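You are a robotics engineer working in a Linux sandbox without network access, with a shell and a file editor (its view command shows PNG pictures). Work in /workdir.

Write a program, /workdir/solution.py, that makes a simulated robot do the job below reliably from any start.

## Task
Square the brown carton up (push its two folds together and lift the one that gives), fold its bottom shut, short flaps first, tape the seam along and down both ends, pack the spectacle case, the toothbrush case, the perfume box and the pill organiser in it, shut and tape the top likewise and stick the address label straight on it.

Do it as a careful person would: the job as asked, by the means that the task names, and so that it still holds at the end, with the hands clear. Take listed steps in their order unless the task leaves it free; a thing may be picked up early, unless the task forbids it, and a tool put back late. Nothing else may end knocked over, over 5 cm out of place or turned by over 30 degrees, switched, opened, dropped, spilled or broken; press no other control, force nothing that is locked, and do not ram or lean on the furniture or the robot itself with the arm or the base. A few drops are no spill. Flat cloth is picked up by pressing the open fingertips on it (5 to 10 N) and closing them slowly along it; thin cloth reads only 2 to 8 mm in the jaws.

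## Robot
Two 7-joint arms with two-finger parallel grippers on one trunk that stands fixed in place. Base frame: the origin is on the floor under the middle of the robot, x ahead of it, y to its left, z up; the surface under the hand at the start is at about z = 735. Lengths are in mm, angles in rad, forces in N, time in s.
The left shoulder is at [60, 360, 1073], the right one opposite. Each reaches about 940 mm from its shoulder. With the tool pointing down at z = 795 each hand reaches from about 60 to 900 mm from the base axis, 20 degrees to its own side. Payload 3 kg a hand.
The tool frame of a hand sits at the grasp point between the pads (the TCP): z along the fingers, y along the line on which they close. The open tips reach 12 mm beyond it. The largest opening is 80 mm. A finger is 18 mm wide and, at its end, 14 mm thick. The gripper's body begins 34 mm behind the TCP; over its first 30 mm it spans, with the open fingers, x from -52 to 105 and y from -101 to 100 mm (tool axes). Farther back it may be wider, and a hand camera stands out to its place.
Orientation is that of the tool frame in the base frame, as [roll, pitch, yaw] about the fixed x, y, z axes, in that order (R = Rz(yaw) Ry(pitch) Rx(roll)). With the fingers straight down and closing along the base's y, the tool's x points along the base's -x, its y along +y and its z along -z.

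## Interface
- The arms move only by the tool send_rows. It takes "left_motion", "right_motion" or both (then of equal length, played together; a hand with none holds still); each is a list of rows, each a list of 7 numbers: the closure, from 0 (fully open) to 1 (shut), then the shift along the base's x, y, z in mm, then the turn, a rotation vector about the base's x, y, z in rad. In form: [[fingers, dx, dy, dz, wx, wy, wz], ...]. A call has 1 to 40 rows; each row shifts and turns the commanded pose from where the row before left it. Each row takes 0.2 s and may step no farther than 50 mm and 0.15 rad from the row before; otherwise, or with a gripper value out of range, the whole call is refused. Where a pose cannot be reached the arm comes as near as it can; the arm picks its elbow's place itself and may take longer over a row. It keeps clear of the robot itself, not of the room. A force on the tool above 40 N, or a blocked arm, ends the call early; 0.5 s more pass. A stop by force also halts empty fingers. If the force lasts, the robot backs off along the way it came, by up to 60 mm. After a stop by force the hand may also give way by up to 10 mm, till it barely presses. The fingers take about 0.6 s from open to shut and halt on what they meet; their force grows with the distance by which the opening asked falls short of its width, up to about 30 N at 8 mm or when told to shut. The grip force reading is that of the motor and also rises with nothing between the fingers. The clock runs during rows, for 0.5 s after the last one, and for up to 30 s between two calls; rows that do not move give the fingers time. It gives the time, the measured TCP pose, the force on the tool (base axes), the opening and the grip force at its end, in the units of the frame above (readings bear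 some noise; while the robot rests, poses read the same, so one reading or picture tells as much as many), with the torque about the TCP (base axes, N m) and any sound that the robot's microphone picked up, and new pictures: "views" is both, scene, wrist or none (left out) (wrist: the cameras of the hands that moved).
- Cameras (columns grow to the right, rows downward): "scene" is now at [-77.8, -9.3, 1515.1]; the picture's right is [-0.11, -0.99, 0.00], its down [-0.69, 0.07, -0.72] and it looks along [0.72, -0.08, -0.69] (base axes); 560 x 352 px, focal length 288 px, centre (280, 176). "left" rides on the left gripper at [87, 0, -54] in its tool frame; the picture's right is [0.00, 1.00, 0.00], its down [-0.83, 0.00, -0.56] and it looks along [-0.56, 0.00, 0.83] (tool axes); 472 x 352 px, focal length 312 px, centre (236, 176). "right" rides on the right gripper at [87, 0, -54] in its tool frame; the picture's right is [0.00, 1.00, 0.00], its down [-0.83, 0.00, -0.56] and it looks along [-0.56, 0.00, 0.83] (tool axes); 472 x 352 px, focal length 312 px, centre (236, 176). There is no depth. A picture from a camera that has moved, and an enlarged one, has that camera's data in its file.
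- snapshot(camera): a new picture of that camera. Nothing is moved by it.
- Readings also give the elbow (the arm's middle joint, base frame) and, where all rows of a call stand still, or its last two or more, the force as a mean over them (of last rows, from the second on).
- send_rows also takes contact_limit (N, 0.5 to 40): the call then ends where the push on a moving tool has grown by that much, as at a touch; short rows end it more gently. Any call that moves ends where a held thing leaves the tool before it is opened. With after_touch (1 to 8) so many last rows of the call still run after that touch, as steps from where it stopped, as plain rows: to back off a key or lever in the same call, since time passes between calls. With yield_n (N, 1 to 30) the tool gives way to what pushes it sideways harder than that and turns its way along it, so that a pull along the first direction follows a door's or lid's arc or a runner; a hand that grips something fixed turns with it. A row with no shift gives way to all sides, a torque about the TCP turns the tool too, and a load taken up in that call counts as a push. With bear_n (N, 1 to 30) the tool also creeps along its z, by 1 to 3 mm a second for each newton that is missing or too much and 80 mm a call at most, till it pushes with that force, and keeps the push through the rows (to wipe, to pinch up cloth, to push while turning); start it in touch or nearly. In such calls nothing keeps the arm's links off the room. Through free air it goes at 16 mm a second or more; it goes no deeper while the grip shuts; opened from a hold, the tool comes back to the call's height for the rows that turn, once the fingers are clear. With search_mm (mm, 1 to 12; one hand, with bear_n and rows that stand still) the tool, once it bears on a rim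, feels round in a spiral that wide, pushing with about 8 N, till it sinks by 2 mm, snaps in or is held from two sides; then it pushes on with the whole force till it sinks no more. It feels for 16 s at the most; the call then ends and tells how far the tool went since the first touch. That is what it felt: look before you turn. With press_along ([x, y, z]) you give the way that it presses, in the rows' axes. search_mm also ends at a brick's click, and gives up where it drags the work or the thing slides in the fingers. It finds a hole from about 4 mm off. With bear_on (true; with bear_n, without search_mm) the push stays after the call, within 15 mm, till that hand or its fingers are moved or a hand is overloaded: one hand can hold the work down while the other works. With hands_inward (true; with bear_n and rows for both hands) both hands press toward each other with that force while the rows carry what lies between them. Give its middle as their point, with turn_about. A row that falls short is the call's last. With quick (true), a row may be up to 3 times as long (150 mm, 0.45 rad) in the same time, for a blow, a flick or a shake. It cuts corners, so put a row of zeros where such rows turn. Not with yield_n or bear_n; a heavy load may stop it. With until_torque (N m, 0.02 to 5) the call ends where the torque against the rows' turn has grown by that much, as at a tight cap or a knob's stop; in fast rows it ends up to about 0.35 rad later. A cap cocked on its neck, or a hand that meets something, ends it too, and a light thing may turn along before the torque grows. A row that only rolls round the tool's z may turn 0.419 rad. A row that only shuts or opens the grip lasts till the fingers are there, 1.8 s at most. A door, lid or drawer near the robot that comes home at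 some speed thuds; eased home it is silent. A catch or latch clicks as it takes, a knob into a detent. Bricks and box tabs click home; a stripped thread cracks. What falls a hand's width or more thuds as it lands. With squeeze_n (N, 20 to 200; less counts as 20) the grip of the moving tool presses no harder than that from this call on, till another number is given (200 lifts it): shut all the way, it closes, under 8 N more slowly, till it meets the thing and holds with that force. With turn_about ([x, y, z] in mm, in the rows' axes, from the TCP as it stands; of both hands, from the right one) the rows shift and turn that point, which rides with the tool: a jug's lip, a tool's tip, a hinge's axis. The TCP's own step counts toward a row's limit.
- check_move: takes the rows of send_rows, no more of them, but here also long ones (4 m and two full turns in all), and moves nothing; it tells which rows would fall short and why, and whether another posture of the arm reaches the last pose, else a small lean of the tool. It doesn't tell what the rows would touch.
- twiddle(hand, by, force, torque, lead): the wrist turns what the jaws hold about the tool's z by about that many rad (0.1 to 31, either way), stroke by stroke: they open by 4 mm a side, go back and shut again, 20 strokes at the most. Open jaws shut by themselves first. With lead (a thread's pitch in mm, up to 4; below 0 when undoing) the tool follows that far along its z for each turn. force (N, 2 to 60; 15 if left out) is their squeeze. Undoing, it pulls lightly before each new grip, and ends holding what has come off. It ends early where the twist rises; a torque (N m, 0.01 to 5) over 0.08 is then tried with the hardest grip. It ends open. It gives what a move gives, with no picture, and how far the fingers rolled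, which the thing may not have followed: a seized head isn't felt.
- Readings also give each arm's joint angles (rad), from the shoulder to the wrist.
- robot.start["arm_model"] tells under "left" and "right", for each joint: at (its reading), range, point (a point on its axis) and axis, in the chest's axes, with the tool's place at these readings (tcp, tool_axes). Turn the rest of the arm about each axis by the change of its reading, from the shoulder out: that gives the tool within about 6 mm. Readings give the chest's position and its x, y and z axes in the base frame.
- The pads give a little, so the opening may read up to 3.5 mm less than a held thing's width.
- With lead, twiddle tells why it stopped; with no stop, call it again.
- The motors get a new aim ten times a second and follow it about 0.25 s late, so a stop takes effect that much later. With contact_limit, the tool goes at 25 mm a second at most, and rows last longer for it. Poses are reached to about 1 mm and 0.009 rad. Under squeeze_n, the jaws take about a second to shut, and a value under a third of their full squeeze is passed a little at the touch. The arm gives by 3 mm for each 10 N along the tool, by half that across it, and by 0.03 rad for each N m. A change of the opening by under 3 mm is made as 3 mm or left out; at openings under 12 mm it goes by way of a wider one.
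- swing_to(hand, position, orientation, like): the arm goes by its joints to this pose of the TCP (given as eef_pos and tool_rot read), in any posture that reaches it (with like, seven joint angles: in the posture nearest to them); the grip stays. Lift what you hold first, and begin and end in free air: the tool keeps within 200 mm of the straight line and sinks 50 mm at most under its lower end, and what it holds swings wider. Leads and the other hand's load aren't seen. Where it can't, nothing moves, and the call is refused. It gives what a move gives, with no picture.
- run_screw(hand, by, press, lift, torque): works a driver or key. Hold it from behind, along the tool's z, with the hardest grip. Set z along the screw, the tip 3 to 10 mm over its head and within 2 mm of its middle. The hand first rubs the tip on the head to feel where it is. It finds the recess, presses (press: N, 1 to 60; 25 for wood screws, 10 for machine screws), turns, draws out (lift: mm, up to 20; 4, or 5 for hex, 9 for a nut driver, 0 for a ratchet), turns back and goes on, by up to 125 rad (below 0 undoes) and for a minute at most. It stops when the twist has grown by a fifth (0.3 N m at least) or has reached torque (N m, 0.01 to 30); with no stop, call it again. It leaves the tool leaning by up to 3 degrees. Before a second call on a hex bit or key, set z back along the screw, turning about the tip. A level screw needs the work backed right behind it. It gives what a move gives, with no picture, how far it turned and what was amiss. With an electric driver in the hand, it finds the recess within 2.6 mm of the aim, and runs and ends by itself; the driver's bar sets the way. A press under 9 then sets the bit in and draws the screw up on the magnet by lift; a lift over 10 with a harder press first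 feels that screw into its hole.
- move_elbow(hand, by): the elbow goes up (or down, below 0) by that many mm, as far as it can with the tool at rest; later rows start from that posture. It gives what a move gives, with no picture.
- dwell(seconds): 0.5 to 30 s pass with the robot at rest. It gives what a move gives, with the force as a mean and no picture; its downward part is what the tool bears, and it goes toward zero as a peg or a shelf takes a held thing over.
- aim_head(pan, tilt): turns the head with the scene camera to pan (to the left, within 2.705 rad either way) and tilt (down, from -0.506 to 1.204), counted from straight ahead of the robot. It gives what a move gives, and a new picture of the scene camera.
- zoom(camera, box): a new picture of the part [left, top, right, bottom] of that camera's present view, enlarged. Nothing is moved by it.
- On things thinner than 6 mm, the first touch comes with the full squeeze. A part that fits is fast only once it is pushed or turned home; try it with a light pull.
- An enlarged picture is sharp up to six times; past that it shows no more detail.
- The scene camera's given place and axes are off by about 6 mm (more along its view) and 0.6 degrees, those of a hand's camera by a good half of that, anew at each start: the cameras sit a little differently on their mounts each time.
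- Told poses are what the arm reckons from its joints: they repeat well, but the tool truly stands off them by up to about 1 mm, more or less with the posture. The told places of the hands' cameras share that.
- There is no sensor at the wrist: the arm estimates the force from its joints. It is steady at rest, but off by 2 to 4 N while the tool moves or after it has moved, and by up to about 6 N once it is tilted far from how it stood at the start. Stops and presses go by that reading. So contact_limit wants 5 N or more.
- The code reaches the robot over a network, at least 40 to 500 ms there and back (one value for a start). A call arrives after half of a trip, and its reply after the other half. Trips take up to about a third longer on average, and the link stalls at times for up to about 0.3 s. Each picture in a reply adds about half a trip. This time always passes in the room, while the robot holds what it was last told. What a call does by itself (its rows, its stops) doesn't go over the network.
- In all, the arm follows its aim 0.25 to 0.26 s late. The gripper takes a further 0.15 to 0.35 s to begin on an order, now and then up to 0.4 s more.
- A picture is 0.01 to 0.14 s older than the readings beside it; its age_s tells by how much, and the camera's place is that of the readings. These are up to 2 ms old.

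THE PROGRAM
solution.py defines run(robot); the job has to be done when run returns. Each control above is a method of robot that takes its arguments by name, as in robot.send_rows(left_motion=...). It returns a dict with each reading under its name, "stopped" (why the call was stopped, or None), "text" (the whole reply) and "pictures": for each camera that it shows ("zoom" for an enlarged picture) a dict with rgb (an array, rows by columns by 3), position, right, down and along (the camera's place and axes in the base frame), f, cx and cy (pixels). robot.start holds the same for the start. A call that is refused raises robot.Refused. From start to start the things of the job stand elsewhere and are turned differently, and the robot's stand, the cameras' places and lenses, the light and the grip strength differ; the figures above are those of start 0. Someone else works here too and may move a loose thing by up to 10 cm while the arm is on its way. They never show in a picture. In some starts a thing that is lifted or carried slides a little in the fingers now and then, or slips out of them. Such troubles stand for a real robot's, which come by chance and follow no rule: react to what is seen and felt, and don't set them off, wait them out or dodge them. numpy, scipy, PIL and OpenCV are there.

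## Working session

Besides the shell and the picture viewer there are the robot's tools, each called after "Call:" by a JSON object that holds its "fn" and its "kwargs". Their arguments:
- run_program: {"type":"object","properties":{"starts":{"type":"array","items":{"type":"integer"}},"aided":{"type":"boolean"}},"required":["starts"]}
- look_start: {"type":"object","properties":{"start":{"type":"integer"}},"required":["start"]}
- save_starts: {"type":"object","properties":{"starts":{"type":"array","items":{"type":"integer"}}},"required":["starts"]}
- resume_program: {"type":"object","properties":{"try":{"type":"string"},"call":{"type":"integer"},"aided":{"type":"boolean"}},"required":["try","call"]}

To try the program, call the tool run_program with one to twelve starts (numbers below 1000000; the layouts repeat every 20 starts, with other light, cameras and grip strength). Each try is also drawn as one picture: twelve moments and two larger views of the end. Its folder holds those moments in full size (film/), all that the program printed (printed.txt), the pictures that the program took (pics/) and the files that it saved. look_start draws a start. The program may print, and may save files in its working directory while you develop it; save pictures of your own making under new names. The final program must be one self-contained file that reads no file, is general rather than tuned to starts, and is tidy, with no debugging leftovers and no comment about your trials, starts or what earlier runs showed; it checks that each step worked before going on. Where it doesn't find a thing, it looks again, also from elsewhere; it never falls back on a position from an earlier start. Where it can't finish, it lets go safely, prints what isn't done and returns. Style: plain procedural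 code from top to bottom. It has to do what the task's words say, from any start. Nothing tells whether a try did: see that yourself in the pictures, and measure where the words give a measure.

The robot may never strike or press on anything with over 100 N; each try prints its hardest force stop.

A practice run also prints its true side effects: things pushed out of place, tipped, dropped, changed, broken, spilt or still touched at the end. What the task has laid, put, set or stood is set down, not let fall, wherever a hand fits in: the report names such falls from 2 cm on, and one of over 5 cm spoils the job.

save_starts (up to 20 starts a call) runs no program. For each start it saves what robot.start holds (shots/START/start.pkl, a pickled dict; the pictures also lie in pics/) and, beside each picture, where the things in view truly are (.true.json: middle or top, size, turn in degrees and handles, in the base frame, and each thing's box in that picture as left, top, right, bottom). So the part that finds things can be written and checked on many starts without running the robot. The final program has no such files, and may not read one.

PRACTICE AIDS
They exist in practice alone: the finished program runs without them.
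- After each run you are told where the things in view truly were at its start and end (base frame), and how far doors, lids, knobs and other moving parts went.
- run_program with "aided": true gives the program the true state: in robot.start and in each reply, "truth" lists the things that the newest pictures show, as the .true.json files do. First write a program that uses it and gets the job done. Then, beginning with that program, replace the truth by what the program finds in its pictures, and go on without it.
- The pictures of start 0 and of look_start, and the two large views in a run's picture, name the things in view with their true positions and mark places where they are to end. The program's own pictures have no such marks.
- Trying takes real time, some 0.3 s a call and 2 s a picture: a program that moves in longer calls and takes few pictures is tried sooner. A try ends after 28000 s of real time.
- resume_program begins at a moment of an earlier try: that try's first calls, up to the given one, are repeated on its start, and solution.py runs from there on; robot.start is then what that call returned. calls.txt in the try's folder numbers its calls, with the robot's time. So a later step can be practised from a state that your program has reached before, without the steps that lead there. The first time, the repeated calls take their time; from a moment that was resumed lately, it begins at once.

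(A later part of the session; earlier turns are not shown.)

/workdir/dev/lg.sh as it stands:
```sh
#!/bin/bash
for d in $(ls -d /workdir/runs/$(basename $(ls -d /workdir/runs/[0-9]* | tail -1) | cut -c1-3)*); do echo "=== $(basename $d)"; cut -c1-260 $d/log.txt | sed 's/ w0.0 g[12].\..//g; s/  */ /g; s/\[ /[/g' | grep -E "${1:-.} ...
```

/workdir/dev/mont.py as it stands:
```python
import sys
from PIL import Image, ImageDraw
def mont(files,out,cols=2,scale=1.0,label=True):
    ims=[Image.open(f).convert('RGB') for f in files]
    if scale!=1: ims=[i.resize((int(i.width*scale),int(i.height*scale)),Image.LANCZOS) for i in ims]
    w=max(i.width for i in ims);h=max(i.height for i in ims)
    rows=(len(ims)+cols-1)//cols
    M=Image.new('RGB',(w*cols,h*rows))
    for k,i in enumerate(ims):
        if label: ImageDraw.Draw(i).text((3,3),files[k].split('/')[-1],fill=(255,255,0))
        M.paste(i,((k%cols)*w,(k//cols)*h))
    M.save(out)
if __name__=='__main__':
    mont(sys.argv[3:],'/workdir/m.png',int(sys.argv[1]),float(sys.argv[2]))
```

```bash
cd /workdir; dev/lg.sh 'DROP|BACK|FAIL|tape gun \[|touch|PRINT' | cut -c1-70 | sed 's/err.*//' | paste -s -d' '; python3 dev/mont.py 4 0.55 runs/119*/drop*.png
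```

```text
=== 119_start71 [35] tape gun [798.6 -300.5 -89.7]  [43] send_rows stopped in row 10 (right hand): touch [64] DROP 2.24 False [66] tape gun [853.7 -129.9 -114.5]  [72] send_rows stopped in row 22 (right hand): touch [78] tape gun [817.8 -224.3 -104.6]  [99] BACK [100] tape gun [797.5 -299. -89.1]  [116] DROP 1.26 True [118] tape gun [819.3 -212.1 -107. ]  [133] tape gun [801.8 -210.5 -106. ]  [154] BACK [155] tape gun [797.8 -299.8 -89.4]  [173] DROP 3.16 True [175] tape gun [886.7 -84.2 -149.7]  [181] send_rows stopped in row 22 (right hand): touch [188] tape gun [827.3 -238.6 -124.7]  [194] send_rows stopped in row 22 (right hand): touch [200] tape gun [874.9 -277.7 -133.8]  [206] send_rows stopped in row 22 (right hand): touch [212] tape gun [881.8 -282.9 -134.2]  [218] send_rows stopped in row 22 (right hand): touch [224] tape gun [884.8 -284.8 -134.1]  [230] send_rows stopped in row 22 (right hand): touch [236] tape gun [884.8 -284.8 -134.1]  [242] send_rows stopped in row 22 (right hand): touch [248] tape gun [884.9 -284.9 -134. ]  [254] send_rows stopped in row 22 (right hand): touch [259] PRINT Trying again, because the tape gun cannot be taken up [261] tape gun [885. -284.7 -133.9]  [267] send_rows stopped in row 22 (right hand): touch [273] tape gun [885.3 -284.9 -133.8]  [279] send_rows stopped in row 22 (right hand): touch [285] tape gun [885.1 -284.9 -133.8]  [291] send_rows stopped in row 22 (right hand): touch [297] tape gun [885.1 -284.7 -133.4]  [303] send_rows stopped in row 22 (right hand): touch [309] tape gun [884.9 -284.9 -133.4]  [315] send_rows stopped in row 22 (right hand): touch [321] tape gun [885. -284.9 -133.4]  [327] send_rows stopped in row 22 (right hand): touch [333] tape gun [885.2 -284.9 -133.3]  [339] send_rows stopped in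 row 22 (right hand): touch [344] PRINT Trying again, because the tape gun cannot be taken up [346] tape gun [884.9 -284.8 -133.3]  [352] send_rows stopped in row 23 (right hand): touch [358] tape gun [884.8 -284.9 -133.3]  [364] send_rows stopped in row 22 (right hand): touch [370] tape gun [884.8 -285. -133.2]  [376] send_rows stopped in row 22 (right hand): touch [382] tape gun [884.6 -285.2 -133.1]  [388] send_rows stopped in row 22 (right hand): touch [394] tape gun [884.5 -285.1 -133. ]  [400] send_rows stopped in row 22 (right hand): touch [406] tape gun [884.6 -285.1 -133. ]  [412] send_rows stopped in row 22 (right hand): touch [418] tape gun [884.7 -284.9 -132.9]  [424] send_rows stopped in row 23 (right hand): touch [429] PRINT Trying again, because the tape gun cannot be taken up [431] tape gun [884.7 -284.9 -132.8]  [437] send_rows stopped in row 23 (right hand): touch [443] tape gun [884.7 -284.9 -132.7]  [449] send_rows stopped in row 23 (right hand): touch [455] tape gun [884.7 -285. -132.6]  [461] send_rows stopped in row 23 (right hand): touch [467] tape gun [884.7 -285. 227.5]  [473] send_rows stopped in row 22 (right hand): touch [479] tape gun [884.7 -284.9 227.7]  [485] send_rows stopped in row 22 (right hand): touch [491] tape gun [884.8 -284.9 227.7]  [497] send_rows stopped in row 23 (right hand): touch [503] tape gun [885. -284.9 227.7]  [509] send_rows stopped in row 22 (right hand): touch [514] FAILED RuntimeError('the tape gun cannot be taken up') [('extra_ === 119_start72 [34] tape gun [782.2 -320.8 -87.9]  [42] send_rows stopped in row 10 (right hand): touch [62] DROP 1.32 False [64] tape gun [843.2 -246.2 -117.2]  [70] send_rows stopped in row 23 (right hand): touch [76] tape gun [838.5 -249.9 -116.1]  [82] send_rows stopped in row 22 (right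 hand): touch [88] tape gun [838.9 -250.2 -116. ]  [94] send_rows stopped in row 22 (right hand): touch [100] tape gun [839.9 -251.8 -116.1]  [106] send_rows stopped in row 22 (right hand): touch [112] tape gun [839.3 -252.2 -115.8]  [118] send_rows stopped in row 22 (right hand): touch [124] tape gun [838.6 -252.8 -115.4]  [130] send_rows stopped in row 22 (right hand): touch [136] tape gun [840.2 -254.9 -115.6]  [142] send_rows stopped in row 22 (right hand): touch [147] PRINT Trying again, because the tape gun cannot be taken up [149] tape gun [840.2 -255.4 -115.5]  [155] send_rows stopped in row 22 (right hand): touch [161] tape gun [840. -255.6 -115.5]  [167] send_rows stopped in row 23 (right hand): touch [173] tape gun [839.6 -256. -115.3]  [179] send_rows stopped in row 22 (right hand): touch [185] tape gun [839.6 -256.7 -115.1]  [191] send_rows stopped in row 22 (right hand): touch [197] tape gun [839.5 -257. -115. ]  [203] send_rows stopped in row 23 (right hand): touch [209] tape gun [841.1 -257.7 -115.3]  [215] send_rows stopped in row 23 (right hand): touch [221] tape gun [840.7 -258.4 -115.1]  [227] send_rows stopped in row 22 (right hand): touch [232] PRINT Trying again, because the tape gun cannot be taken up [234] tape gun [841. -258.8 -114.9]  [240] send_rows stopped in row 22 (right hand): touch [246] tape gun [840.6 -259. -114.8]  [252] send_rows stopped in row 22 (right hand): touch [258] tape gun [840.4 -259.2 -114.9]  [264] send_rows stopped in row 22 (right hand): touch [270] tape gun [840.3 -259.7 -114.7]  [276] send_rows stopped in row 22 (right hand): touch [282] tape gun [840.4 -259.8 -114.7]  [290] send_rows stopped in row 22 (right hand): touch [296] tape gun [840. -260. -114.6]  [302] send_rows stopped in row 23 (right hand): touch [308] tape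 gun [839.6 -260.3 -114.3]  [314] send_rows stopped in row 23 (right hand): touch [319] PRINT Trying again, because the tape gun cannot be taken up [321] tape gun [839.8 -260.8 -114.3]  [327] send_rows stopped in row 23 (right hand): touch [333] tape gun [839.8 -260.8 -114.3]  [339] send_rows stopped in row 22 (right hand): touch [345] tape gun [840.7 -261.2 -114.4]  [351] send_rows stopped in row 22 (right hand): touch [357] tape gun [840.5 -261.5 -114.2]  [363] send_rows stopped in row 23 (right hand): touch [369] tape gun [840.4 -261.9 -114.3]  [375] FAILED RuntimeError('a move was stopped: stopped in row 21 (righ === 119_start73 [34] tape gun [813.1 -505.2 -79.5]  [42] send_rows stopped in row 9 (right hand): touch [63] DROP 3.73 True [65] tape gun [880.8 -278.4 -146.1]  [75] send_rows stopped in row 19 (right hand): touch [82] tape gun [832.2 -425.4 248.6]  [88] send_rows stopped in row 22 (right hand): touch [93] tape gun [845. -487.1 -103.9]  [108] tape gun [821.3 -485.8 -104.1]  [131] BACK [132] tape gun [812.6 -505.1 -79.3]  [148] DROP 2.23 False [150] tape gun [872.8 -329.7 -114. ]  [156] send_rows stopped in row 22 (right hand): touch [161] tape gun [861.3 -371.7 -108.9]  [167] send_rows stopped in row 22 (right hand): touch [172] tape gun [849.8 -417.2 -103.2]  [187] tape gun [824.7 -414.9 -103.2]  [208] BACK [209] tape gun [812.7 -505.2 -79.1]  [224] DROP 1.51 False [226] tape gun [777.5 -391.3 -87.9]  [232] send_rows stopped in row 22 (right hand): touch [237] tape gun [825.6 -486.9 -94.7]  [258] BACK [259] tape gun [813. -504.4 -79.3]  [274] DROP 1.36 False [276] tape gun [822.4 -414.3 -98.2]  [297] BACK === 119_start74 [34] tape gun [808.3 -446.9 -87.1]  [42] send_rows stopped in row 9 (right hand): touch [62] DROP 2.06 False [64] tape gun [805.9 -273.2 -99.2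]  [70] send_rows stopped in row 22 (right hand): touch [76] tape gun [807.7 -363.1 -95.1]  [97] BACK [98] tape gun [808.3 -446.6 -87.2]  [114] DROP 2.15 True [116] tape gun [867.9 -290.7 -119.1]  [122] send_rows stopped in row 23 (right hand): touch [128] tape gun [864.3 -308.9 -117.3]  [134] PRINT Trying again, because a move was stopped: stopped in row 2 [139] tape gun [864.5 -308.8 -117.3]  [145] send_rows stopped in row 22 (right hand): touch [150] tape gun [854.7 -328.9 -113.2]  [156] send_rows stopped in row 23 (right hand): touch [161] tape gun [837.8 -365.7 -107. ]  [180] tape gun [819.9 -365. -106.5]  [201] BACK [202] tape gun [806.6 -444.9 -86.9]  [216] DROP 0.81 True [218] tape gun [752.6 -391.8 -85. ]  [239] BACK [240] tape gun [809.5 -447. -87.4]  [256] DROP 2.80 True [275] tape gun [1036. 281.9 -94.4]  [275] PRINT Trying again, because out of the reach of the right arm [294] tape gun [1036.3 282. -94.6]  [294] PRINT Trying again, because out of the reach of the right arm [313] tape gun [1036.3 282.4 -94.7]  [313] PRINT Trying again, because out of the reach of the right arm [332] tape gun [1036.1 281.8 -94.3]  [332] FAILED RuntimeError('out of the reach of the right arm') [('extr
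```

```bash
cd /workdir && wc -c src/* && cat src/a_base.py src/h_steps.py
```

```text
 3193 src/a_base.py
 5813 src/b_kin.py
 4561 src/c_models.py
10276 src/d_see.py
13432 src/e_routes.py
 9217 src/f_move.py
 7289 src/g_look.py
26535 src/h_steps.py
 3911 src/i_label.py
 1470 src/z_run.py
85697 total
"""Make up a flat carton, pack it, tape it and label it with two arms.

Lengths are in mm, forces in N, joint angles in rad and all other angles in degrees.
A pose is (position, rotation matrix); a waypoint may add the closure of the fingers.
Things are modelled as sets of boxes, which serve both to find them in pictures and to keep clear of them.
"""
from functools import partial
from itertools import product

import cv2
import numpy as np
from scipy.optimize import least_squares
from scipy.spatial.transform import Rotation

HANDS = ('left', 'right')
UP = np.array([0., 0., 1.])
TABLE, TABLE_LENGTH = 735., 1100.

# The latest readings, the commanded poses and what is known of the cameras and the things.
S = {}


# ---------------------------------------------------------------- geometry

def vec(*values):
    return np.array(values, float)


def unit(v):
    return v / np.linalg.norm(v)


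def sin(angle):
    return np.sin(np.radians(angle))


def cos(angle):
    return np.cos(np.radians(angle))


def turn(axis, angle):
    return Rotation.from_rotvec(unit(axis) * np.radians(angle)).as_matrix()


def heading(yaw):
    """The level direction of this yaw and the one to its right."""
    return vec(cos(yaw), sin(yaw), 0), vec(sin(yaw), -cos(yaw), 0)


def wrap(angle, period=180):
    return (angle + period / 2) % period - period / 2


def tool(z, side):
    """Tool orientation with the fingers along z and the camera toward side."""
    z = unit(z)
    x = unit(side - z * (side @ z))
    return np.column_stack([x, np.cross(z, x), z])


def other_way(route):
    """The same route with the two fingers swapped."""
    return [(w[0], w[1] * vec(-1, -1, 1), *w[2:]) for w in route]


def between(a, b, step, angle):
    """Poses from a (left out) to b in steps of at most step mm and angle rad."""
    shift, spin = b[0] - a[0], Rotation.from_matrix(b[1] @ a[1].T).as_rotvec()
    n = int(max(np.linalg.norm(shift) / step, np.linalg.norm(spin) / angle)) + 1
    return [(a[0] + shift * s, Rotation.from_rotvec(spin * s).as_matrix() @ a[1]) for s in np.arange(1, n + 1) / n]


def dense(route, step=40, angle=.15):
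    return [route[0][:2]] + [p for a, b in zip(route, route[1:]) for p in between(a, b, step, angle)]


CORNERS = np.array([[i, j, k] for i in (0, 1) for j in (0, 1) for k in (0, 1)], float)


def block(low, high, axes=np.eye(3), origin=0.):
    """The eight corners of the box from low to high, in axes given as rows."""
    return origin + (np.array(low) + CORNERS * np.subtract(high, low)) @ np.array(axes)


def stand(boxes, x, y, yaw):
    """Boxes given in a thing's own frame, put on the table at this place."""
    return np.array(boxes) @ turn(UP, yaw).T + vec(x, y, TABLE)


def distance(points, boxes):
    """How far each point lies outside the nearest of the boxes (below 0 inside)."""
    nearest = np.full(points.shape[:-1], 999.)
    for box in boxes:
        sides = box[[4, 2, 1]] - box[0]
        size = np.linalg.norm(sides, axis=1)
        out = np.abs((points - box.mean(0)) @ (sides.T / size)) - size / 2
        nearest = np.minimum(nearest, np.linalg.norm(np.maximum(out, 0), axis=-1) + np.minimum(out.max(-1), 0))
    return nearest


# ---------------------------------------------------------------- loose things

def survey():
    """Find the table and the things on it, and measure on the flat carton how the cameras sit on their mounts."""
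    for hand in HANDS:
        swing_straight(hand, REST)
    S['head'] = make_view('scene', call('aim_head', pan=0, tilt=.72)['pictures']['scene'])
    S['table'] = table_edges(S['head'])
    set_white([S['head']])
    flat = locate('flat carton')
    views = [view for hand in HANDS for view in views_round(hand, flat, ((80, 1060), (140, 1130), (195, 1080)))]
    views.append(zoom_view(flat, TABLE, 330))
    flat, match = fit(flat_carton, flat, (50, 50, 20), 'carton', views, (25, 14, 8, 4, 4), ('scene',) + HANDS)
    if match < .7:
        S['mount'] = {camera: np.zeros(6) for camera in S['mount']}
        raise RuntimeError('the pictures of the flat carton disagree')
    note('flat carton', flat)
    S['table'] = table_edges(S['head'])
    for name in (*ITEMS, 'tape gun', 'label'):
        locate(name)


def moved(name, before, after, slack):
    """Whether two places of a thing differ by more than the hands allow for."""
    return np.linalg.norm((after - before)[:2]) > 2.5 * slack or abs(wrap(after[2] - before[2])) > (3 if name in ITEMS else 1.5) * slack


def approach(name, routes_to, slack=1):
    """Bring the hands to the beginning of routes to a thing, till it is seen from there to lie where they expect it."""
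    for _ in range(6):
        before = S['place'][name]
        routes = {hand: enter(hand, choices) for hand, choices in routes_to(before).items()}
        there = {hand: joints(hand) for hand in routes}
        if not moved(name, before, locate(name, *routes), slack) and all(np.allclose(joints(hand), q, atol=.02) for hand, q in there.items()):
            return routes
    raise RuntimeError('the %s does not keep still' % name)


def reach(routes, step=5):
    """Move where nothing should be in the way."""
    if move(routes, step, contact_limit=9):
        raise RuntimeError('something is in the way of the fingers')


def grasps(name, place, hand):
    """Ways down to an item's long sides: the plain ones where they have room and are in reach, or else the next best."""
    _, width, height = S['size'][name]
    along, across = heading(place[2])
    away = unit((place - SHOULDER[hand]) * vec(1, 1, 0))
    ways = []
    for (spare, aside), lean, side in product(((24, 0), (14, 0), (24, 5), (24, -5)),
                                              (0 * UP, .18 * across, -.18 * across, .19 * away, .37 * away), (along, -along)):
        grasp = tip_at(vec(place[0], place[1], TABLE + height - 13) + across * aside, lean - UP, side, 1 - (width + spare) / 80)
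        merit = min(room(hand_balls(*grasp), things(name)), 4) - (24 - spare + abs(aside)) / 20 - 6 * np.linalg.norm(lean)
        if in_reach(hand, raised(grasp, 225 * UP)):
            ways.append((merit, [raised(grasp, 120 * UP), grasp]))
    return [way for merit, way in ways if merit > max(merit for merit, _ in ways) - .2]


def hand_for(name):
    return HANDS[int(S['place'][name][1] < np.mean(S['table'][1:]))]


def take(name):
    """Lift an item a little with the hand on its side of the table. Gives that hand and its pose at the grasp."""
    hand = hand_for(name)
    grasp = approach(name, lambda place: {hand: grasps(name, place, hand)})[hand][1]
    go(hand, raised(grasp, 45 * UP))
    reach({hand: [grasp]})
    grip(hand, 1., squeeze_n=20)
    S['held'][hand] = grasp[:2]
    del S['boxes'][name]
    shift(hand, 55 * UP, step=12)
    if S[hand + '_width'] < min(S['size'][name]) - 6:
        raise RuntimeError('the fingers missed the ' + name)
    return hand, grasp[:2]


def clear_away(name, needed):
    """Put an item aside if it lies within the balls that are needed."""
    def gap(by):
        corners = S['boxes'][name][0] + by
        inside = min((corners.min(0)[:2] - (near, right)).min(), left - corners[:, 1].max())
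        return min(room(needed, S['boxes'][name], -by), room(specks(S['boxes'][name]), things(name), by) - 8, inside + 5)

    near, right, left = S['table']
    if name not in S['boxes']:
        locate(name)
    for _ in range(3):
        if room(needed, S['boxes'][name]) > 3:
            return
        goal = roomiest(S['place'][name], range(-100, 61, 10), range(-120, 121, 10), gap)
        hand, grasp = take(name)
        by = (goal - S['place'][name]) * vec(1, 1, 0)
        shift(hand, by, step=25)
        set_down(hand, raised(grasp, by))
        note(name, goal)
        shift(hand, 65 * UP)
        locate(name, hand)
        rest(hand)
    raise RuntimeError('there is no room for the ' + name)


# ---------------------------------------------------------------- the carton

def holding_plan(place):
    """The cost of taping the carton at a place, and the left arm's posture beside the way of the right one."""
    poses = dense([way for ways in taping_routes(place, S['upright']).values() for way in ways])[::2]
    taping, q, _ = plan('right', [poses], like=TAPING_POSTURE)
    if q is None:
        return np.inf, None
    arm = [np.c_[arm_balls('right', q), ARM_RADII] for q in track('right', q, poses)[:, 0]]
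    holding, q, _ = plan('left', [[hold(place, S['upright'], True, 0)]], np.vstack(arm + [hand_balls(*p)[[6, 18, 22]] for p in poses]))
    return taping + holding, q


def closing_site():
    """Where both arms can shut and tape the carton, clear of the feeder, the tape gun, the wall and the table's edge."""
    near, right, _ = S['table']
    upright = S['upright']
    least = near + (70 if upright else 90)
    x = max(least, 685, 0 if upright else min(near + 115, 710))
    wish = vec(x, np.clip(max(S['place']['tape gun'][1] + 290, right + 605), np.interp(x, [700, 730], [-95, -25]), -20), 126)
    parts = closing_routes(wish, upright, SPREAD if upright else TUCKED).values()
    routes = [[way for part in parts for way in part.get(hand, ())] for hand in HANDS] + [[hold(wish, upright, True, 0)]]
    if not upright:
        routes += [turning_route(hand, wish, wish)[:4] for hand in HANDS]
    balls = np.vstack([swept(route) for route in routes] + [footprint(wish)])
    boxes = [*S['boxes']['label'], *S['boxes']['tape gun']]
    site = roomiest(wish, np.arange(0, max(least - x, -40) - 1, -10), range(-40, 31, 10), lambda by: room(balls, boxes, by))
    return min((site + vec(0, 0, spin) for spin in (0, -3, 3)), key=lambda place: holding_plan(place + vec(5, -5, 0))[0])


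def footprint(place):
    """Balls round the table's part in which the standing carton turns."""
    return np.array([(place[0] + 140 * cos(a), place[1] + 140 * sin(a), TABLE + 12, 12) for a in range(0, 360, 8)])


def slide_flat(goal):
    """Slide the flat carton under the right hand's open fingertips."""
    def routes_to(flat):
        press = tip_at(vec(flat[0], flat[1], TABLE + 25), -UP, heading(flat[2] + 180)[0], 0.)
        route = [raised(press, 150 * UP), press]
        return {'right': [route, other_way(route)]}

    go('right', approach('flat carton', routes_to)['right'][1])
    shift('right', -25 * UP, step=2, contact_limit=7)
    bear_down('right', 8)
    shift('right', (goal - S['place']['flat carton']) * vec(1, 1, 0), step=4, bear_n=8)
    lift_off('right', 150 * UP)
    rest('right')


def make_room(site):
    """Slide the flat carton and shift the items till the hands have room to square it up and stand it at site."""
    def hands(flat, stages):
        return np.vstack([swept([way for _, routes in squaring_routes(flat, site)[stages] for way in routes[hand]]) for hand in HANDS])

    for _ in range(5):
        goal = flat = locate('flat carton')
        at_folds, fixed = hands(flat, slice(6)), [*S['boxes']['label'], *S['boxes']['tape gun']]
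        if room(at_folds, fixed) < 2:
            xs = np.arange(0, np.clip(S['table'][0] + 70 - flat[0], -70, -1), -10)
            goal = roomiest(flat, xs, range(-50, 51, 10), lambda by: room(at_folds, fixed, by))
        slide = (goal != flat).any()
        needed = [hands(goal, slice(None)), footprint(site)] + [specks(flat_carton(*goal)) + vec(0, 0, 0, 8)] * int(slide)
        for place in pulling_places(S['place']['tape gun']):
            needed += [hand_balls(*at_gun(place, 0, .38)), specks(gun(*place))]
        for name in ITEMS:
            attempt(clear_away, name, np.vstack(needed))
        if not slide:
            return
        slide_flat(goal)
    raise RuntimeError('there is no room at the folds')


def square_up():
    """Push the folds together, open the carton and stand it on its top flaps."""
    def routes_to(flat):
        return {hand: [[way for _, routes in squaring_routes(flat, site) for way in routes[hand]]] for hand in HANDS}

    site = S['site'] = vec(*closing_site()[:2], 64)
    make_room(site)
    approach('flat carton', routes_to)
    for i, (step, routes) in enumerate(squaring_routes(S['place']['flat carton'], site)):
        move(routes, step)
        if i == 5:
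            if S['left_contact_force'][1] - S['right_contact_force'][1] < 2:
                raise RuntimeError('the carton did not open')
            S['held'] = dict.fromkeys(HANDS)
    S['held'] = {}
    del S['boxes']['flat carton']
    S['place']['carton'], S['boxes']['carton'] = site, carton(*site)
    rest()


def confirm(flaps):
    """Make sure, with the hands about to touch it, that the carton still stands where it was measured."""
    before = S['place']['carton']
    change = measure_carton(flaps)[0] - before
    if np.linalg.norm(change[:2]) > 10 or abs(wrap(change[2])) > 5:
        raise RuntimeError('the carton has been moved')
    S['place']['carton'] = before


def bend_square():
    """Push the folds together once more where the carton has sprung back too far."""
    angle = 127
    for _ in range(4):
        place, _ = drag(S['site'], OPEN, 30)
        if S['shear'] < 5:
            return
        routes = {hand: enter(hand, [bending_route(hand, place, S['shear'], S['site'], angle)]) for hand in HANDS}
        confirm(OPEN)
        for part, step in ((slice(1, 2), 25), (slice(2, 5), 6), (slice(5, 6), 45)):
            move({hand: route[part] for hand, route in routes.items()}, step, .04)
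        S['place']['carton'], S['boxes']['carton'] = S['site'], carton(*S['site'])
        rest()
        angle += 4
    raise RuntimeError('the carton does not stay square')


def tuck_short_flaps():
    place, _ = measure_carton(OPEN)
    if plan('left', [tucking_route('left', place, 1)])[0] > 20:
        place, _ = drag(vec(*S['site'][:2], 80), OPEN, 20)
    routes = min(({hand: tucking_route(hand, place, side) for hand in HANDS} for side in (1, -1)),
                 key=lambda routes: sum(plan(hand, [route])[0] for hand, route in routes.items()))
    for hand, route in routes.items():
        enter(hand, [route])
    confirm(OPEN)
    move(routes, 20)
    rest()
    measure_carton(TUCKED)


def drag(goal, flaps, slack=10):
    """Drag the carton by a flap that stands up, till it is within slack of goal."""
    for _ in range(4):
        place, angles = measure_carton(flaps)
        if np.linalg.norm((goal - place)[:2]) < slack and abs(wrap(goal[2] - place[2])) < .3 * slack:
            return place, angles
        routes = dragging_routes(place, S['shear'], goal, S['upright'])
        hand = min(HANDS, key=lambda hand: plan(hand, routes)[0])
        route = enter(hand, routes)
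        confirm(flaps)
        go(hand, route[1], step=20)
        grip(hand, 1.)
        go(hand, *route[2:-2], step=15, angle=.08)
        grip(hand, .4)
        go(hand, route[-1])
        S['place']['carton'] = goal
        S['boxes']['carton'] = carton(*goal, *flaps, upright=S['upright'])
        rest(hand)
    raise RuntimeError('the carton does not follow the hand')


def fold():
    """Shut the upper flaps, the short ones first, and leave the left hand holding them down."""
    upright = S['upright']
    place, flaps = drag(closing_site(), SPREAD if upright else TUCKED)
    parts = closing_routes(place, upright, flaps)
    for hand in HANDS:
        enter(hand, [[way for part in parts.values() for way in part.get(hand, ())]])
    confirm(flaps)
    move(parts['shorts'], 10)
    move(parts['hold shorts'], 6)
    move(parts['reach long'], 20)
    if not 1.5 < grip('left', 1.) < 8:
        raise RuntimeError('the fingers missed the long flap')
    for name, step in (('first long', 6), ('cross over', 30), ('second long', 8)):
        move(parts[name], step)
    grip('left', .75)
    for name, step in (('let go', 10), ('press', 6), ('reach seam', 20), ('take over', 4), ('shift', 30), ('press again', 3)):
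        move(parts[name], step)
    shift('left', 20 * UP)
    shift('left', heading(place[2])[0] * 80 + 100 * UP)
    hold_seam(measure_carton(SHUT)[0])
    shift('right', 130 * UP)
    rest('right')
    if measure_carton(SHUT)[1].min() < 78:
        raise RuntimeError('the flaps are not shut')


def hold_seam(place):
    """Hold the flaps down with the left hand, in a posture that will leave the right arm room to tape."""
    def at(beside, height):
        return hold(place, S['upright'], beside, height)

    u, w = heading(place[2])
    above = raised(at(False, 120), u * 60 + w * 40)
    q = holding_plan(place)[1]
    if q is None:
        raise RuntimeError('the carton stands out of reach')
    swing('left', track('left', q, dense([at(True, 0), at(True, 35), at(False, 35), at(False, 0), above]))[-1, 0])
    go('left', at(False, 30), at(False, 4), step=20)
    bear_down('left', 18)
    S['beside'] = False


# ---------------------------------------------------------------- taping

def at_gun(place, height, closure, seat=GUN_GRASP):
    """The right hand's waypoint over the tape gun, rolled about the handle where it would not reach upright."""
    for roll in range(0, 41, 4):
        frame = turn(UP, place[2]) @ turn(vec(1, 0, 0), roll * -np.sign(sin(place[2])))
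        grasp = vec(place[0], place[1], TABLE + GUN_HEIGHT + roll / 5) + frame @ seat[0], frame @ seat[1], closure
        if in_reach('right', grasp):
            break
    return raised(grasp, height * frame[:, 2])


def pulling_places(place):
    """The places by which the tape gun is pulled nearer, till the upright hand reaches it."""
    places = [place]
    while at_gun(places[-1] + vec(8, 0, 0) * (len(places) > 1), 0, 0.)[0][2] > TABLE + GUN_HEIGHT + GUN_GRASP[0][2] + .1:
        places.append(places[-1] - vec(8, 0, 0))
    return places


def hub():
    """The pixels that the red hub of the tape roll fills in the right hand's picture."""
    red = mask(hand_view('right'), 'red')[:240].astype(np.uint8)
    outlines = cv2.findContours(cv2.morphologyEx(red, cv2.MORPH_OPEN, np.ones((7, 7), np.uint8)), cv2.RETR_EXTERNAL, cv2.CHAIN_APPROX_SIMPLE)[0]
    filled = np.zeros_like(red)
    if outlines:
        cv2.fillConvexPoly(filled, cv2.convexHull(max(outlines, key=cv2.contourArea)), 1)
    return filled > 0


def gun_slipped():
    now = hub()
    return (now ^ S['hub']).sum() > .1 * (now | S['hub']).sum()


def grasp_gun():
    """Grasp the tape gun near its roll, or lightly at its butt if it lies overturned or on something."""
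    def routes_to(place):
        route = [at_gun(place, height, .38) for height in (170, 50, 0)]
        if S['upset']:
            route[1:] = [at_gun(place, height, .38, BUTT_GRASP) for height in (70, max(S['lift'], 0) - 6)] + hanging_route(place, 1)[1:]
        return {'right': [route]}

    route = approach('tape gun', routes_to)['right']
    S.setdefault('home', S['place']['tape gun'])
    go('right', route[1])
    if go('right', route[2], step=5, contact_limit=9):
        go('right', *route[1::-1])
        for name in ITEMS:
            if name in S['boxes'] and hand_for(name) == 'right':
                locate(name, 'right')
                clear_away(name, hand_balls(*route[2]))
        raise RuntimeError('something was in the way of the fingers')
    if not 16 < grip('right', 1., squeeze_n=20 if S['upset'] else 200) < 36:
        raise RuntimeError('the fingers missed the tape gun')
    S['hub'], S['held']['right'] = hub(), route[2][:2]


def astray():
    """Whether the tape gun has come far from where it was first taken, out of the reach of a grasp, or onto its edge."""
    place = locate('tape gun')
    change = place - S['home']
    return (np.linalg.norm(change[:2]) > 110 or abs(wrap(change[2], 360)) > 25 or S['upset'] == 'standing'
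            or change[0] > 15 and len(pulling_places(place)) > 4)


def slide_gun():
    """Slide the tape gun back under two fingertips, which also tips it off its edge."""
    def routes_to(place):
        return {'right': [sliding_route(place, pulling_places(S['home'])[-1], S['upset'])]}

    _, above, start, end = approach('tape gun', routes_to, 4)['right']
    go('right', above, step=15)
    if go('right', raised(start, -20 * UP), step=3, contact_limit=7):
        bear_down('right', 8)
        go('right', raised(end, S['aim']['right'][0] - start[0]), step=5, angle=.03, bear_n=8, press_along=[0, 0, -1])
    lift_off('right', 150 * UP - vec(40, 0, 0))
    rest('right')


def right_gun():
    """Lift the upset tape gun till it hangs, spin it about its length if it is overturned, and lay it down flat."""
    goal = pulling_places(S['home'])[-1]
    go('right', *hanging_route(S['place']['tape gun'], 1)[1:], step=12)
    go('right', *enter('right', [hanging_route(goal, -1 if S['upset'] == 'overturned' else 1)[::-1]]), step=8)
    del S['held']['right']
    grip('right', .55, squeeze_n=200)
    shift('right', 170 * UP)
    note('tape gun', goal)
    S['upset'] = None


def release_gun(goal):
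    del S['held']['right']
    grip('right', .62)
    grip('right', .38)
    go('right', at_gun(goal, 170, .38))
    note('tape gun', goal)
    change = locate('tape gun', 'right') - goal
    if np.linalg.norm(change[:2]) > 20 or abs(wrap(change[2], 360)) > 12 or S['upset']:
        raise RuntimeError('the tape gun does not lie where it should')


def take_gun():
    """Lift the tape gun in an upright grasp, for which it may first have to be slid back, righted or pulled nearer."""
    for _ in range(7):
        if 'home' in S and astray():
            slide_gun()
            continue
        grasp_gun()
        places = pulling_places(S['place']['tape gun'])
        if S['upset']:
            right_gun()
        elif len(places) > 1:
            go('right', *[at_gun(place, 0, 1.) for place in places], step=5, angle=.04)
            release_gun(places[-1])
        else:
            shift('right', 10 * UP, step=3)
            return shift('right', 80 * UP, step=15)
    raise RuntimeError('the tape gun cannot be taken up')


def lay_gun_down():
    """Lay the tape gun where it was first taken; the table levels it if it has tipped in the fingers."""
    if 'right' not in S['held']:
        take_gun()
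    heights = (200, 130, 0) if gun_slipped() else (90, 30, 0)
    go('right', enter('right', [[at_gun(S['home'], height, 1.) for height in heights]])[1], step=15)
    go('right', at_gun(S['home'], -3, 1.), step=3, contact_limit=14)
    release_gun(S['home'])


def press_roller(start, toward, give):
    """Press the roller on the card, from start on, till the arm gives by so many mm. Gives the shift that this took."""
    def lag():
        (aim, wanted), (p, R) = S['aim']['right'], pose('right')
        return (aim - p + (wanted - R) @ GUN_GRASP[1].T @ (ROLLER - GUN_GRASP[0])) @ toward

    go('right', start, step=5, angle=.06)
    free = lag()
    for _ in range(6):
        missing = give - (lag() - free)
        if missing < .7:
            break
        shift('right', toward * min(missing, give), step=3)
    return S['aim']['right'][0] - start[0]


def roll_strip():
    """Roll the tape gun over the seam and both ends while the left hand keeps the flaps down."""
    def roll(name, by, step):
        go('right', *[raised(way, by) for way in parts[name]], step=step, angle=.06)

    take_gun()
    upright, place = S['upright'], S['place']['carton']
    parts, u = taping_routes(place, upright), heading(place[2])[0]
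    enter('right', [[way for ways in parts.values() for way in ways]], like=TAPING_POSTURE)
    bear_down('left', 18)
    if gun_slipped() or go('right', *parts['come'], step=5, contact_limit=14) or gun_slipped():
        go('right', parts['come'][0], step=20)
        lay_gun_down()
        raise RuntimeError('the tape gun does not sit in the fingers as it should')
    roll('first end', press_roller(parts['first end'][0], u, 6), 4)
    roll('first edge', 0, 5)
    down = press_roller(parts['seam'][0], -UP, 4)
    roll('seam', down, 8)
    if not S['beside']:
        lift_off('left', 45 * UP)
        go('left', hold(place, upright, True, 35), hold(place, upright, True, 3), step=25)
        S['beside'] = True
    bear_down('left', 18)
    roll('rest of seam', down, 12)
    roll('second edge', 0, 6)
    roll('second end', press_roller(parts['second end'][0], -u, 6), 5)
    roll('leave', 0, 25)


def contrast(view, line):
    """How much redder the card is on the seam's line than beside it, at these (distances along it, heights)."""
    at = carton_axes(S['place']['carton'], S['upright'])[2]
    across = np.arange(-60, 61, 2)
    points = np.array([[at(a, b, h) for b in across] for a, h in line])
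    colours = sample(cv2.GaussianBlur(view['rgb'], (0, 0), 1), project(view, points)[0])
    redness = np.log((colours[..., 0] + 3) / (colours[..., 2] + 3))
    return np.median(redness[:, abs(across) < 15], 1) - np.median(redness[:, abs(across) > 33], 1)


def taped():
    """Whether there is tape, which is redder than the card, all along the seam and well down both ends."""
    place = S['place']['carton']
    u, w, at = carton_axes(place, S['upright'])
    contrasts = [contrast(zoom_view(place, at(0, 0, 0)[2], 220), [(a, 3) for a in range(-110, 111, 10)])]
    for hand, end in zip(HANDS, (1, -1)):
        enter(hand, [[(at(a * end, 0, h), tool(w * lean - UP, u * end), 0.)]
                     for a, h, lean in ((220, 130, 0), (200, 90, 0), (170, 60, 0), (190, 80, .45))])
        contrasts.append(contrast(hand_view(hand), [(end * (HALF_LONG + CARD), h) for h in range(-15, -46, -10)]))
        rest(hand)
    return np.concatenate(contrasts).min() > .1


def tape():
    """Tape the flaps that the left hand holds shut, once more if the strip has gaps."""
    for _ in range(3):
        attempt(roll_strip, hands=['right'], tries=4)
        lift_off('left', 70 * UP + 40 * heading(S['place']['carton'][2])[1])
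        attempt(lay_gun_down, hands=['right'], tries=4)
        del S['home']
        rest('right', 'left')
        place, flaps = measure_carton(SHUT)
        if flaps.min() < 78:
            break
        if taped():
            return
        hold_seam(place)
    raise RuntimeError('the tape does not hold')


# ---------------------------------------------------------------- packing

def packing_site():
    """Where the carton can be turned over and spread open within the left arm's reach, and leaves room above the items."""
    def gap(by):
        return min(room(hands, boxes, by) + 8, room(body, palms, by), 4 * (752 - np.linalg.norm((wish + by - SHOULDER['left'])[:2])))

    near, right, left = S['table']
    wish = vec(max(675, near + 55), min((left + right) / 2 + 110, -10), 59)
    routes = [route for hand in HANDS for route in (turning_route(hand, S['place']['carton'], wish)[-4:], spreading_route(hand, wish, True))]
    hands, body = np.vstack([swept(route) for route in routes]), specks(carton(*wish, *SPREAD, upright=True))
    boxes = things('carton')
    palms = boxes + [stand([block((-52, -107, 55), (52, 107, 200))], *S['place'][name])[0] for name in ITEMS if name in S['boxes']]
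    return roomiest(wish, np.arange(0, max(near + 55 - wish[0], -30) - 1, -10), range(-70, 121, 10), gap)


def turn_over():
    """Turn the carton onto its taped bottom, between both hands."""
    place, _ = measure_carton(SHUT)
    goal = S['site'] = packing_site()
    routes = {hand: turning_route(hand, place, goal) for hand in HANDS}
    for hand, route in routes.items():
        enter(hand, [route])
    confirm(SHUT)
    for first, last, step, angle in ((1, 2, 20, .14), (2, 3, 4, .14), (3, 5, 8, .04), (5, -4, 45, .14), (-4, -3, 10, .14),
                                     (-3, -2, 3, .14), (-2, -1, 8, .14), (-1, None, 30, .14)):
        S['held'] = dict.fromkeys(HANDS * (first in (3, 5, -4, -3)))
        move({hand: route[first:last] for hand, route in routes.items()}, step, angle)
    S['upright'], S['place']['carton'] = True, goal
    S['boxes']['carton'] = carton(*goal, upright=True)
    rest()
    measure_carton(OPEN)


def spread():
    """Bend the long flaps outward, so that the hands can reach into the carton."""
    place, _ = measure_carton(OPEN)
    routes = {hand: enter(hand, [route, other_way(route)]) for hand in HANDS for route in [spreading_route(hand, place, True)]}
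    confirm(OPEN)
    move(routes, 12)
    S['boxes']['carton'] = carton(*place, *SPREAD, upright=True)
    rest()
    if measure_carton(SPREAD)[1][::2].max() > -50:
        raise RuntimeError('the long flaps do not stay out')


def drops(name, place):
    """Ways down into the carton for an item: the first two lie side by side, the others on top of them."""
    index = list(ITEMS).index(name)
    lane, lean = (38, -40)[index % 2], (15, 12)[index // 2]
    depth = (42 + (HALF_WIDE - abs(lane)) * sin(lean)) / cos(lean)
    u, w, at = carton_axes(place, True)
    ends = [tip_at(at(0, lane, -depth) - 10 * side, w * np.sign(lane) * sin(lean) - UP * cos(lean), side, 1.) for side in (u, -u)]
    return [[raised(end, 200 * UP), end] for end in ends]


def lies_inside(name, place):
    """Whether a hand's camera sees the item in the carton."""
    hand = hand_for(name)
    enter(hand, drops(name, place))
    view = hand_view(hand)
    rest(hand)
    mouth = brick(*place, (2 * HALF_LONG, 2 * HALF_WIDE, RIM[True]))
    scale = project(view, mouth[0].mean(0))[1] / view['f']
    return (mask(view, name) & (silhouette(view, mouth) > 0)).sum() * scale ** 2 > .2 * np.prod(S['size'][name][:2])


def pack(name):
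    place, _ = drag(S['site'], SPREAD, 25)
    if name not in S['boxes']:
        if lies_inside(name, place):
            return
        locate(name)
    hand, _ = take(name)
    shift(hand, 170 * UP)
    set_down(hand, enter(hand, drops(name, place))[1])
    if not lies_inside(name, place):
        raise RuntimeError('the %s is not in the carton' % name)
```

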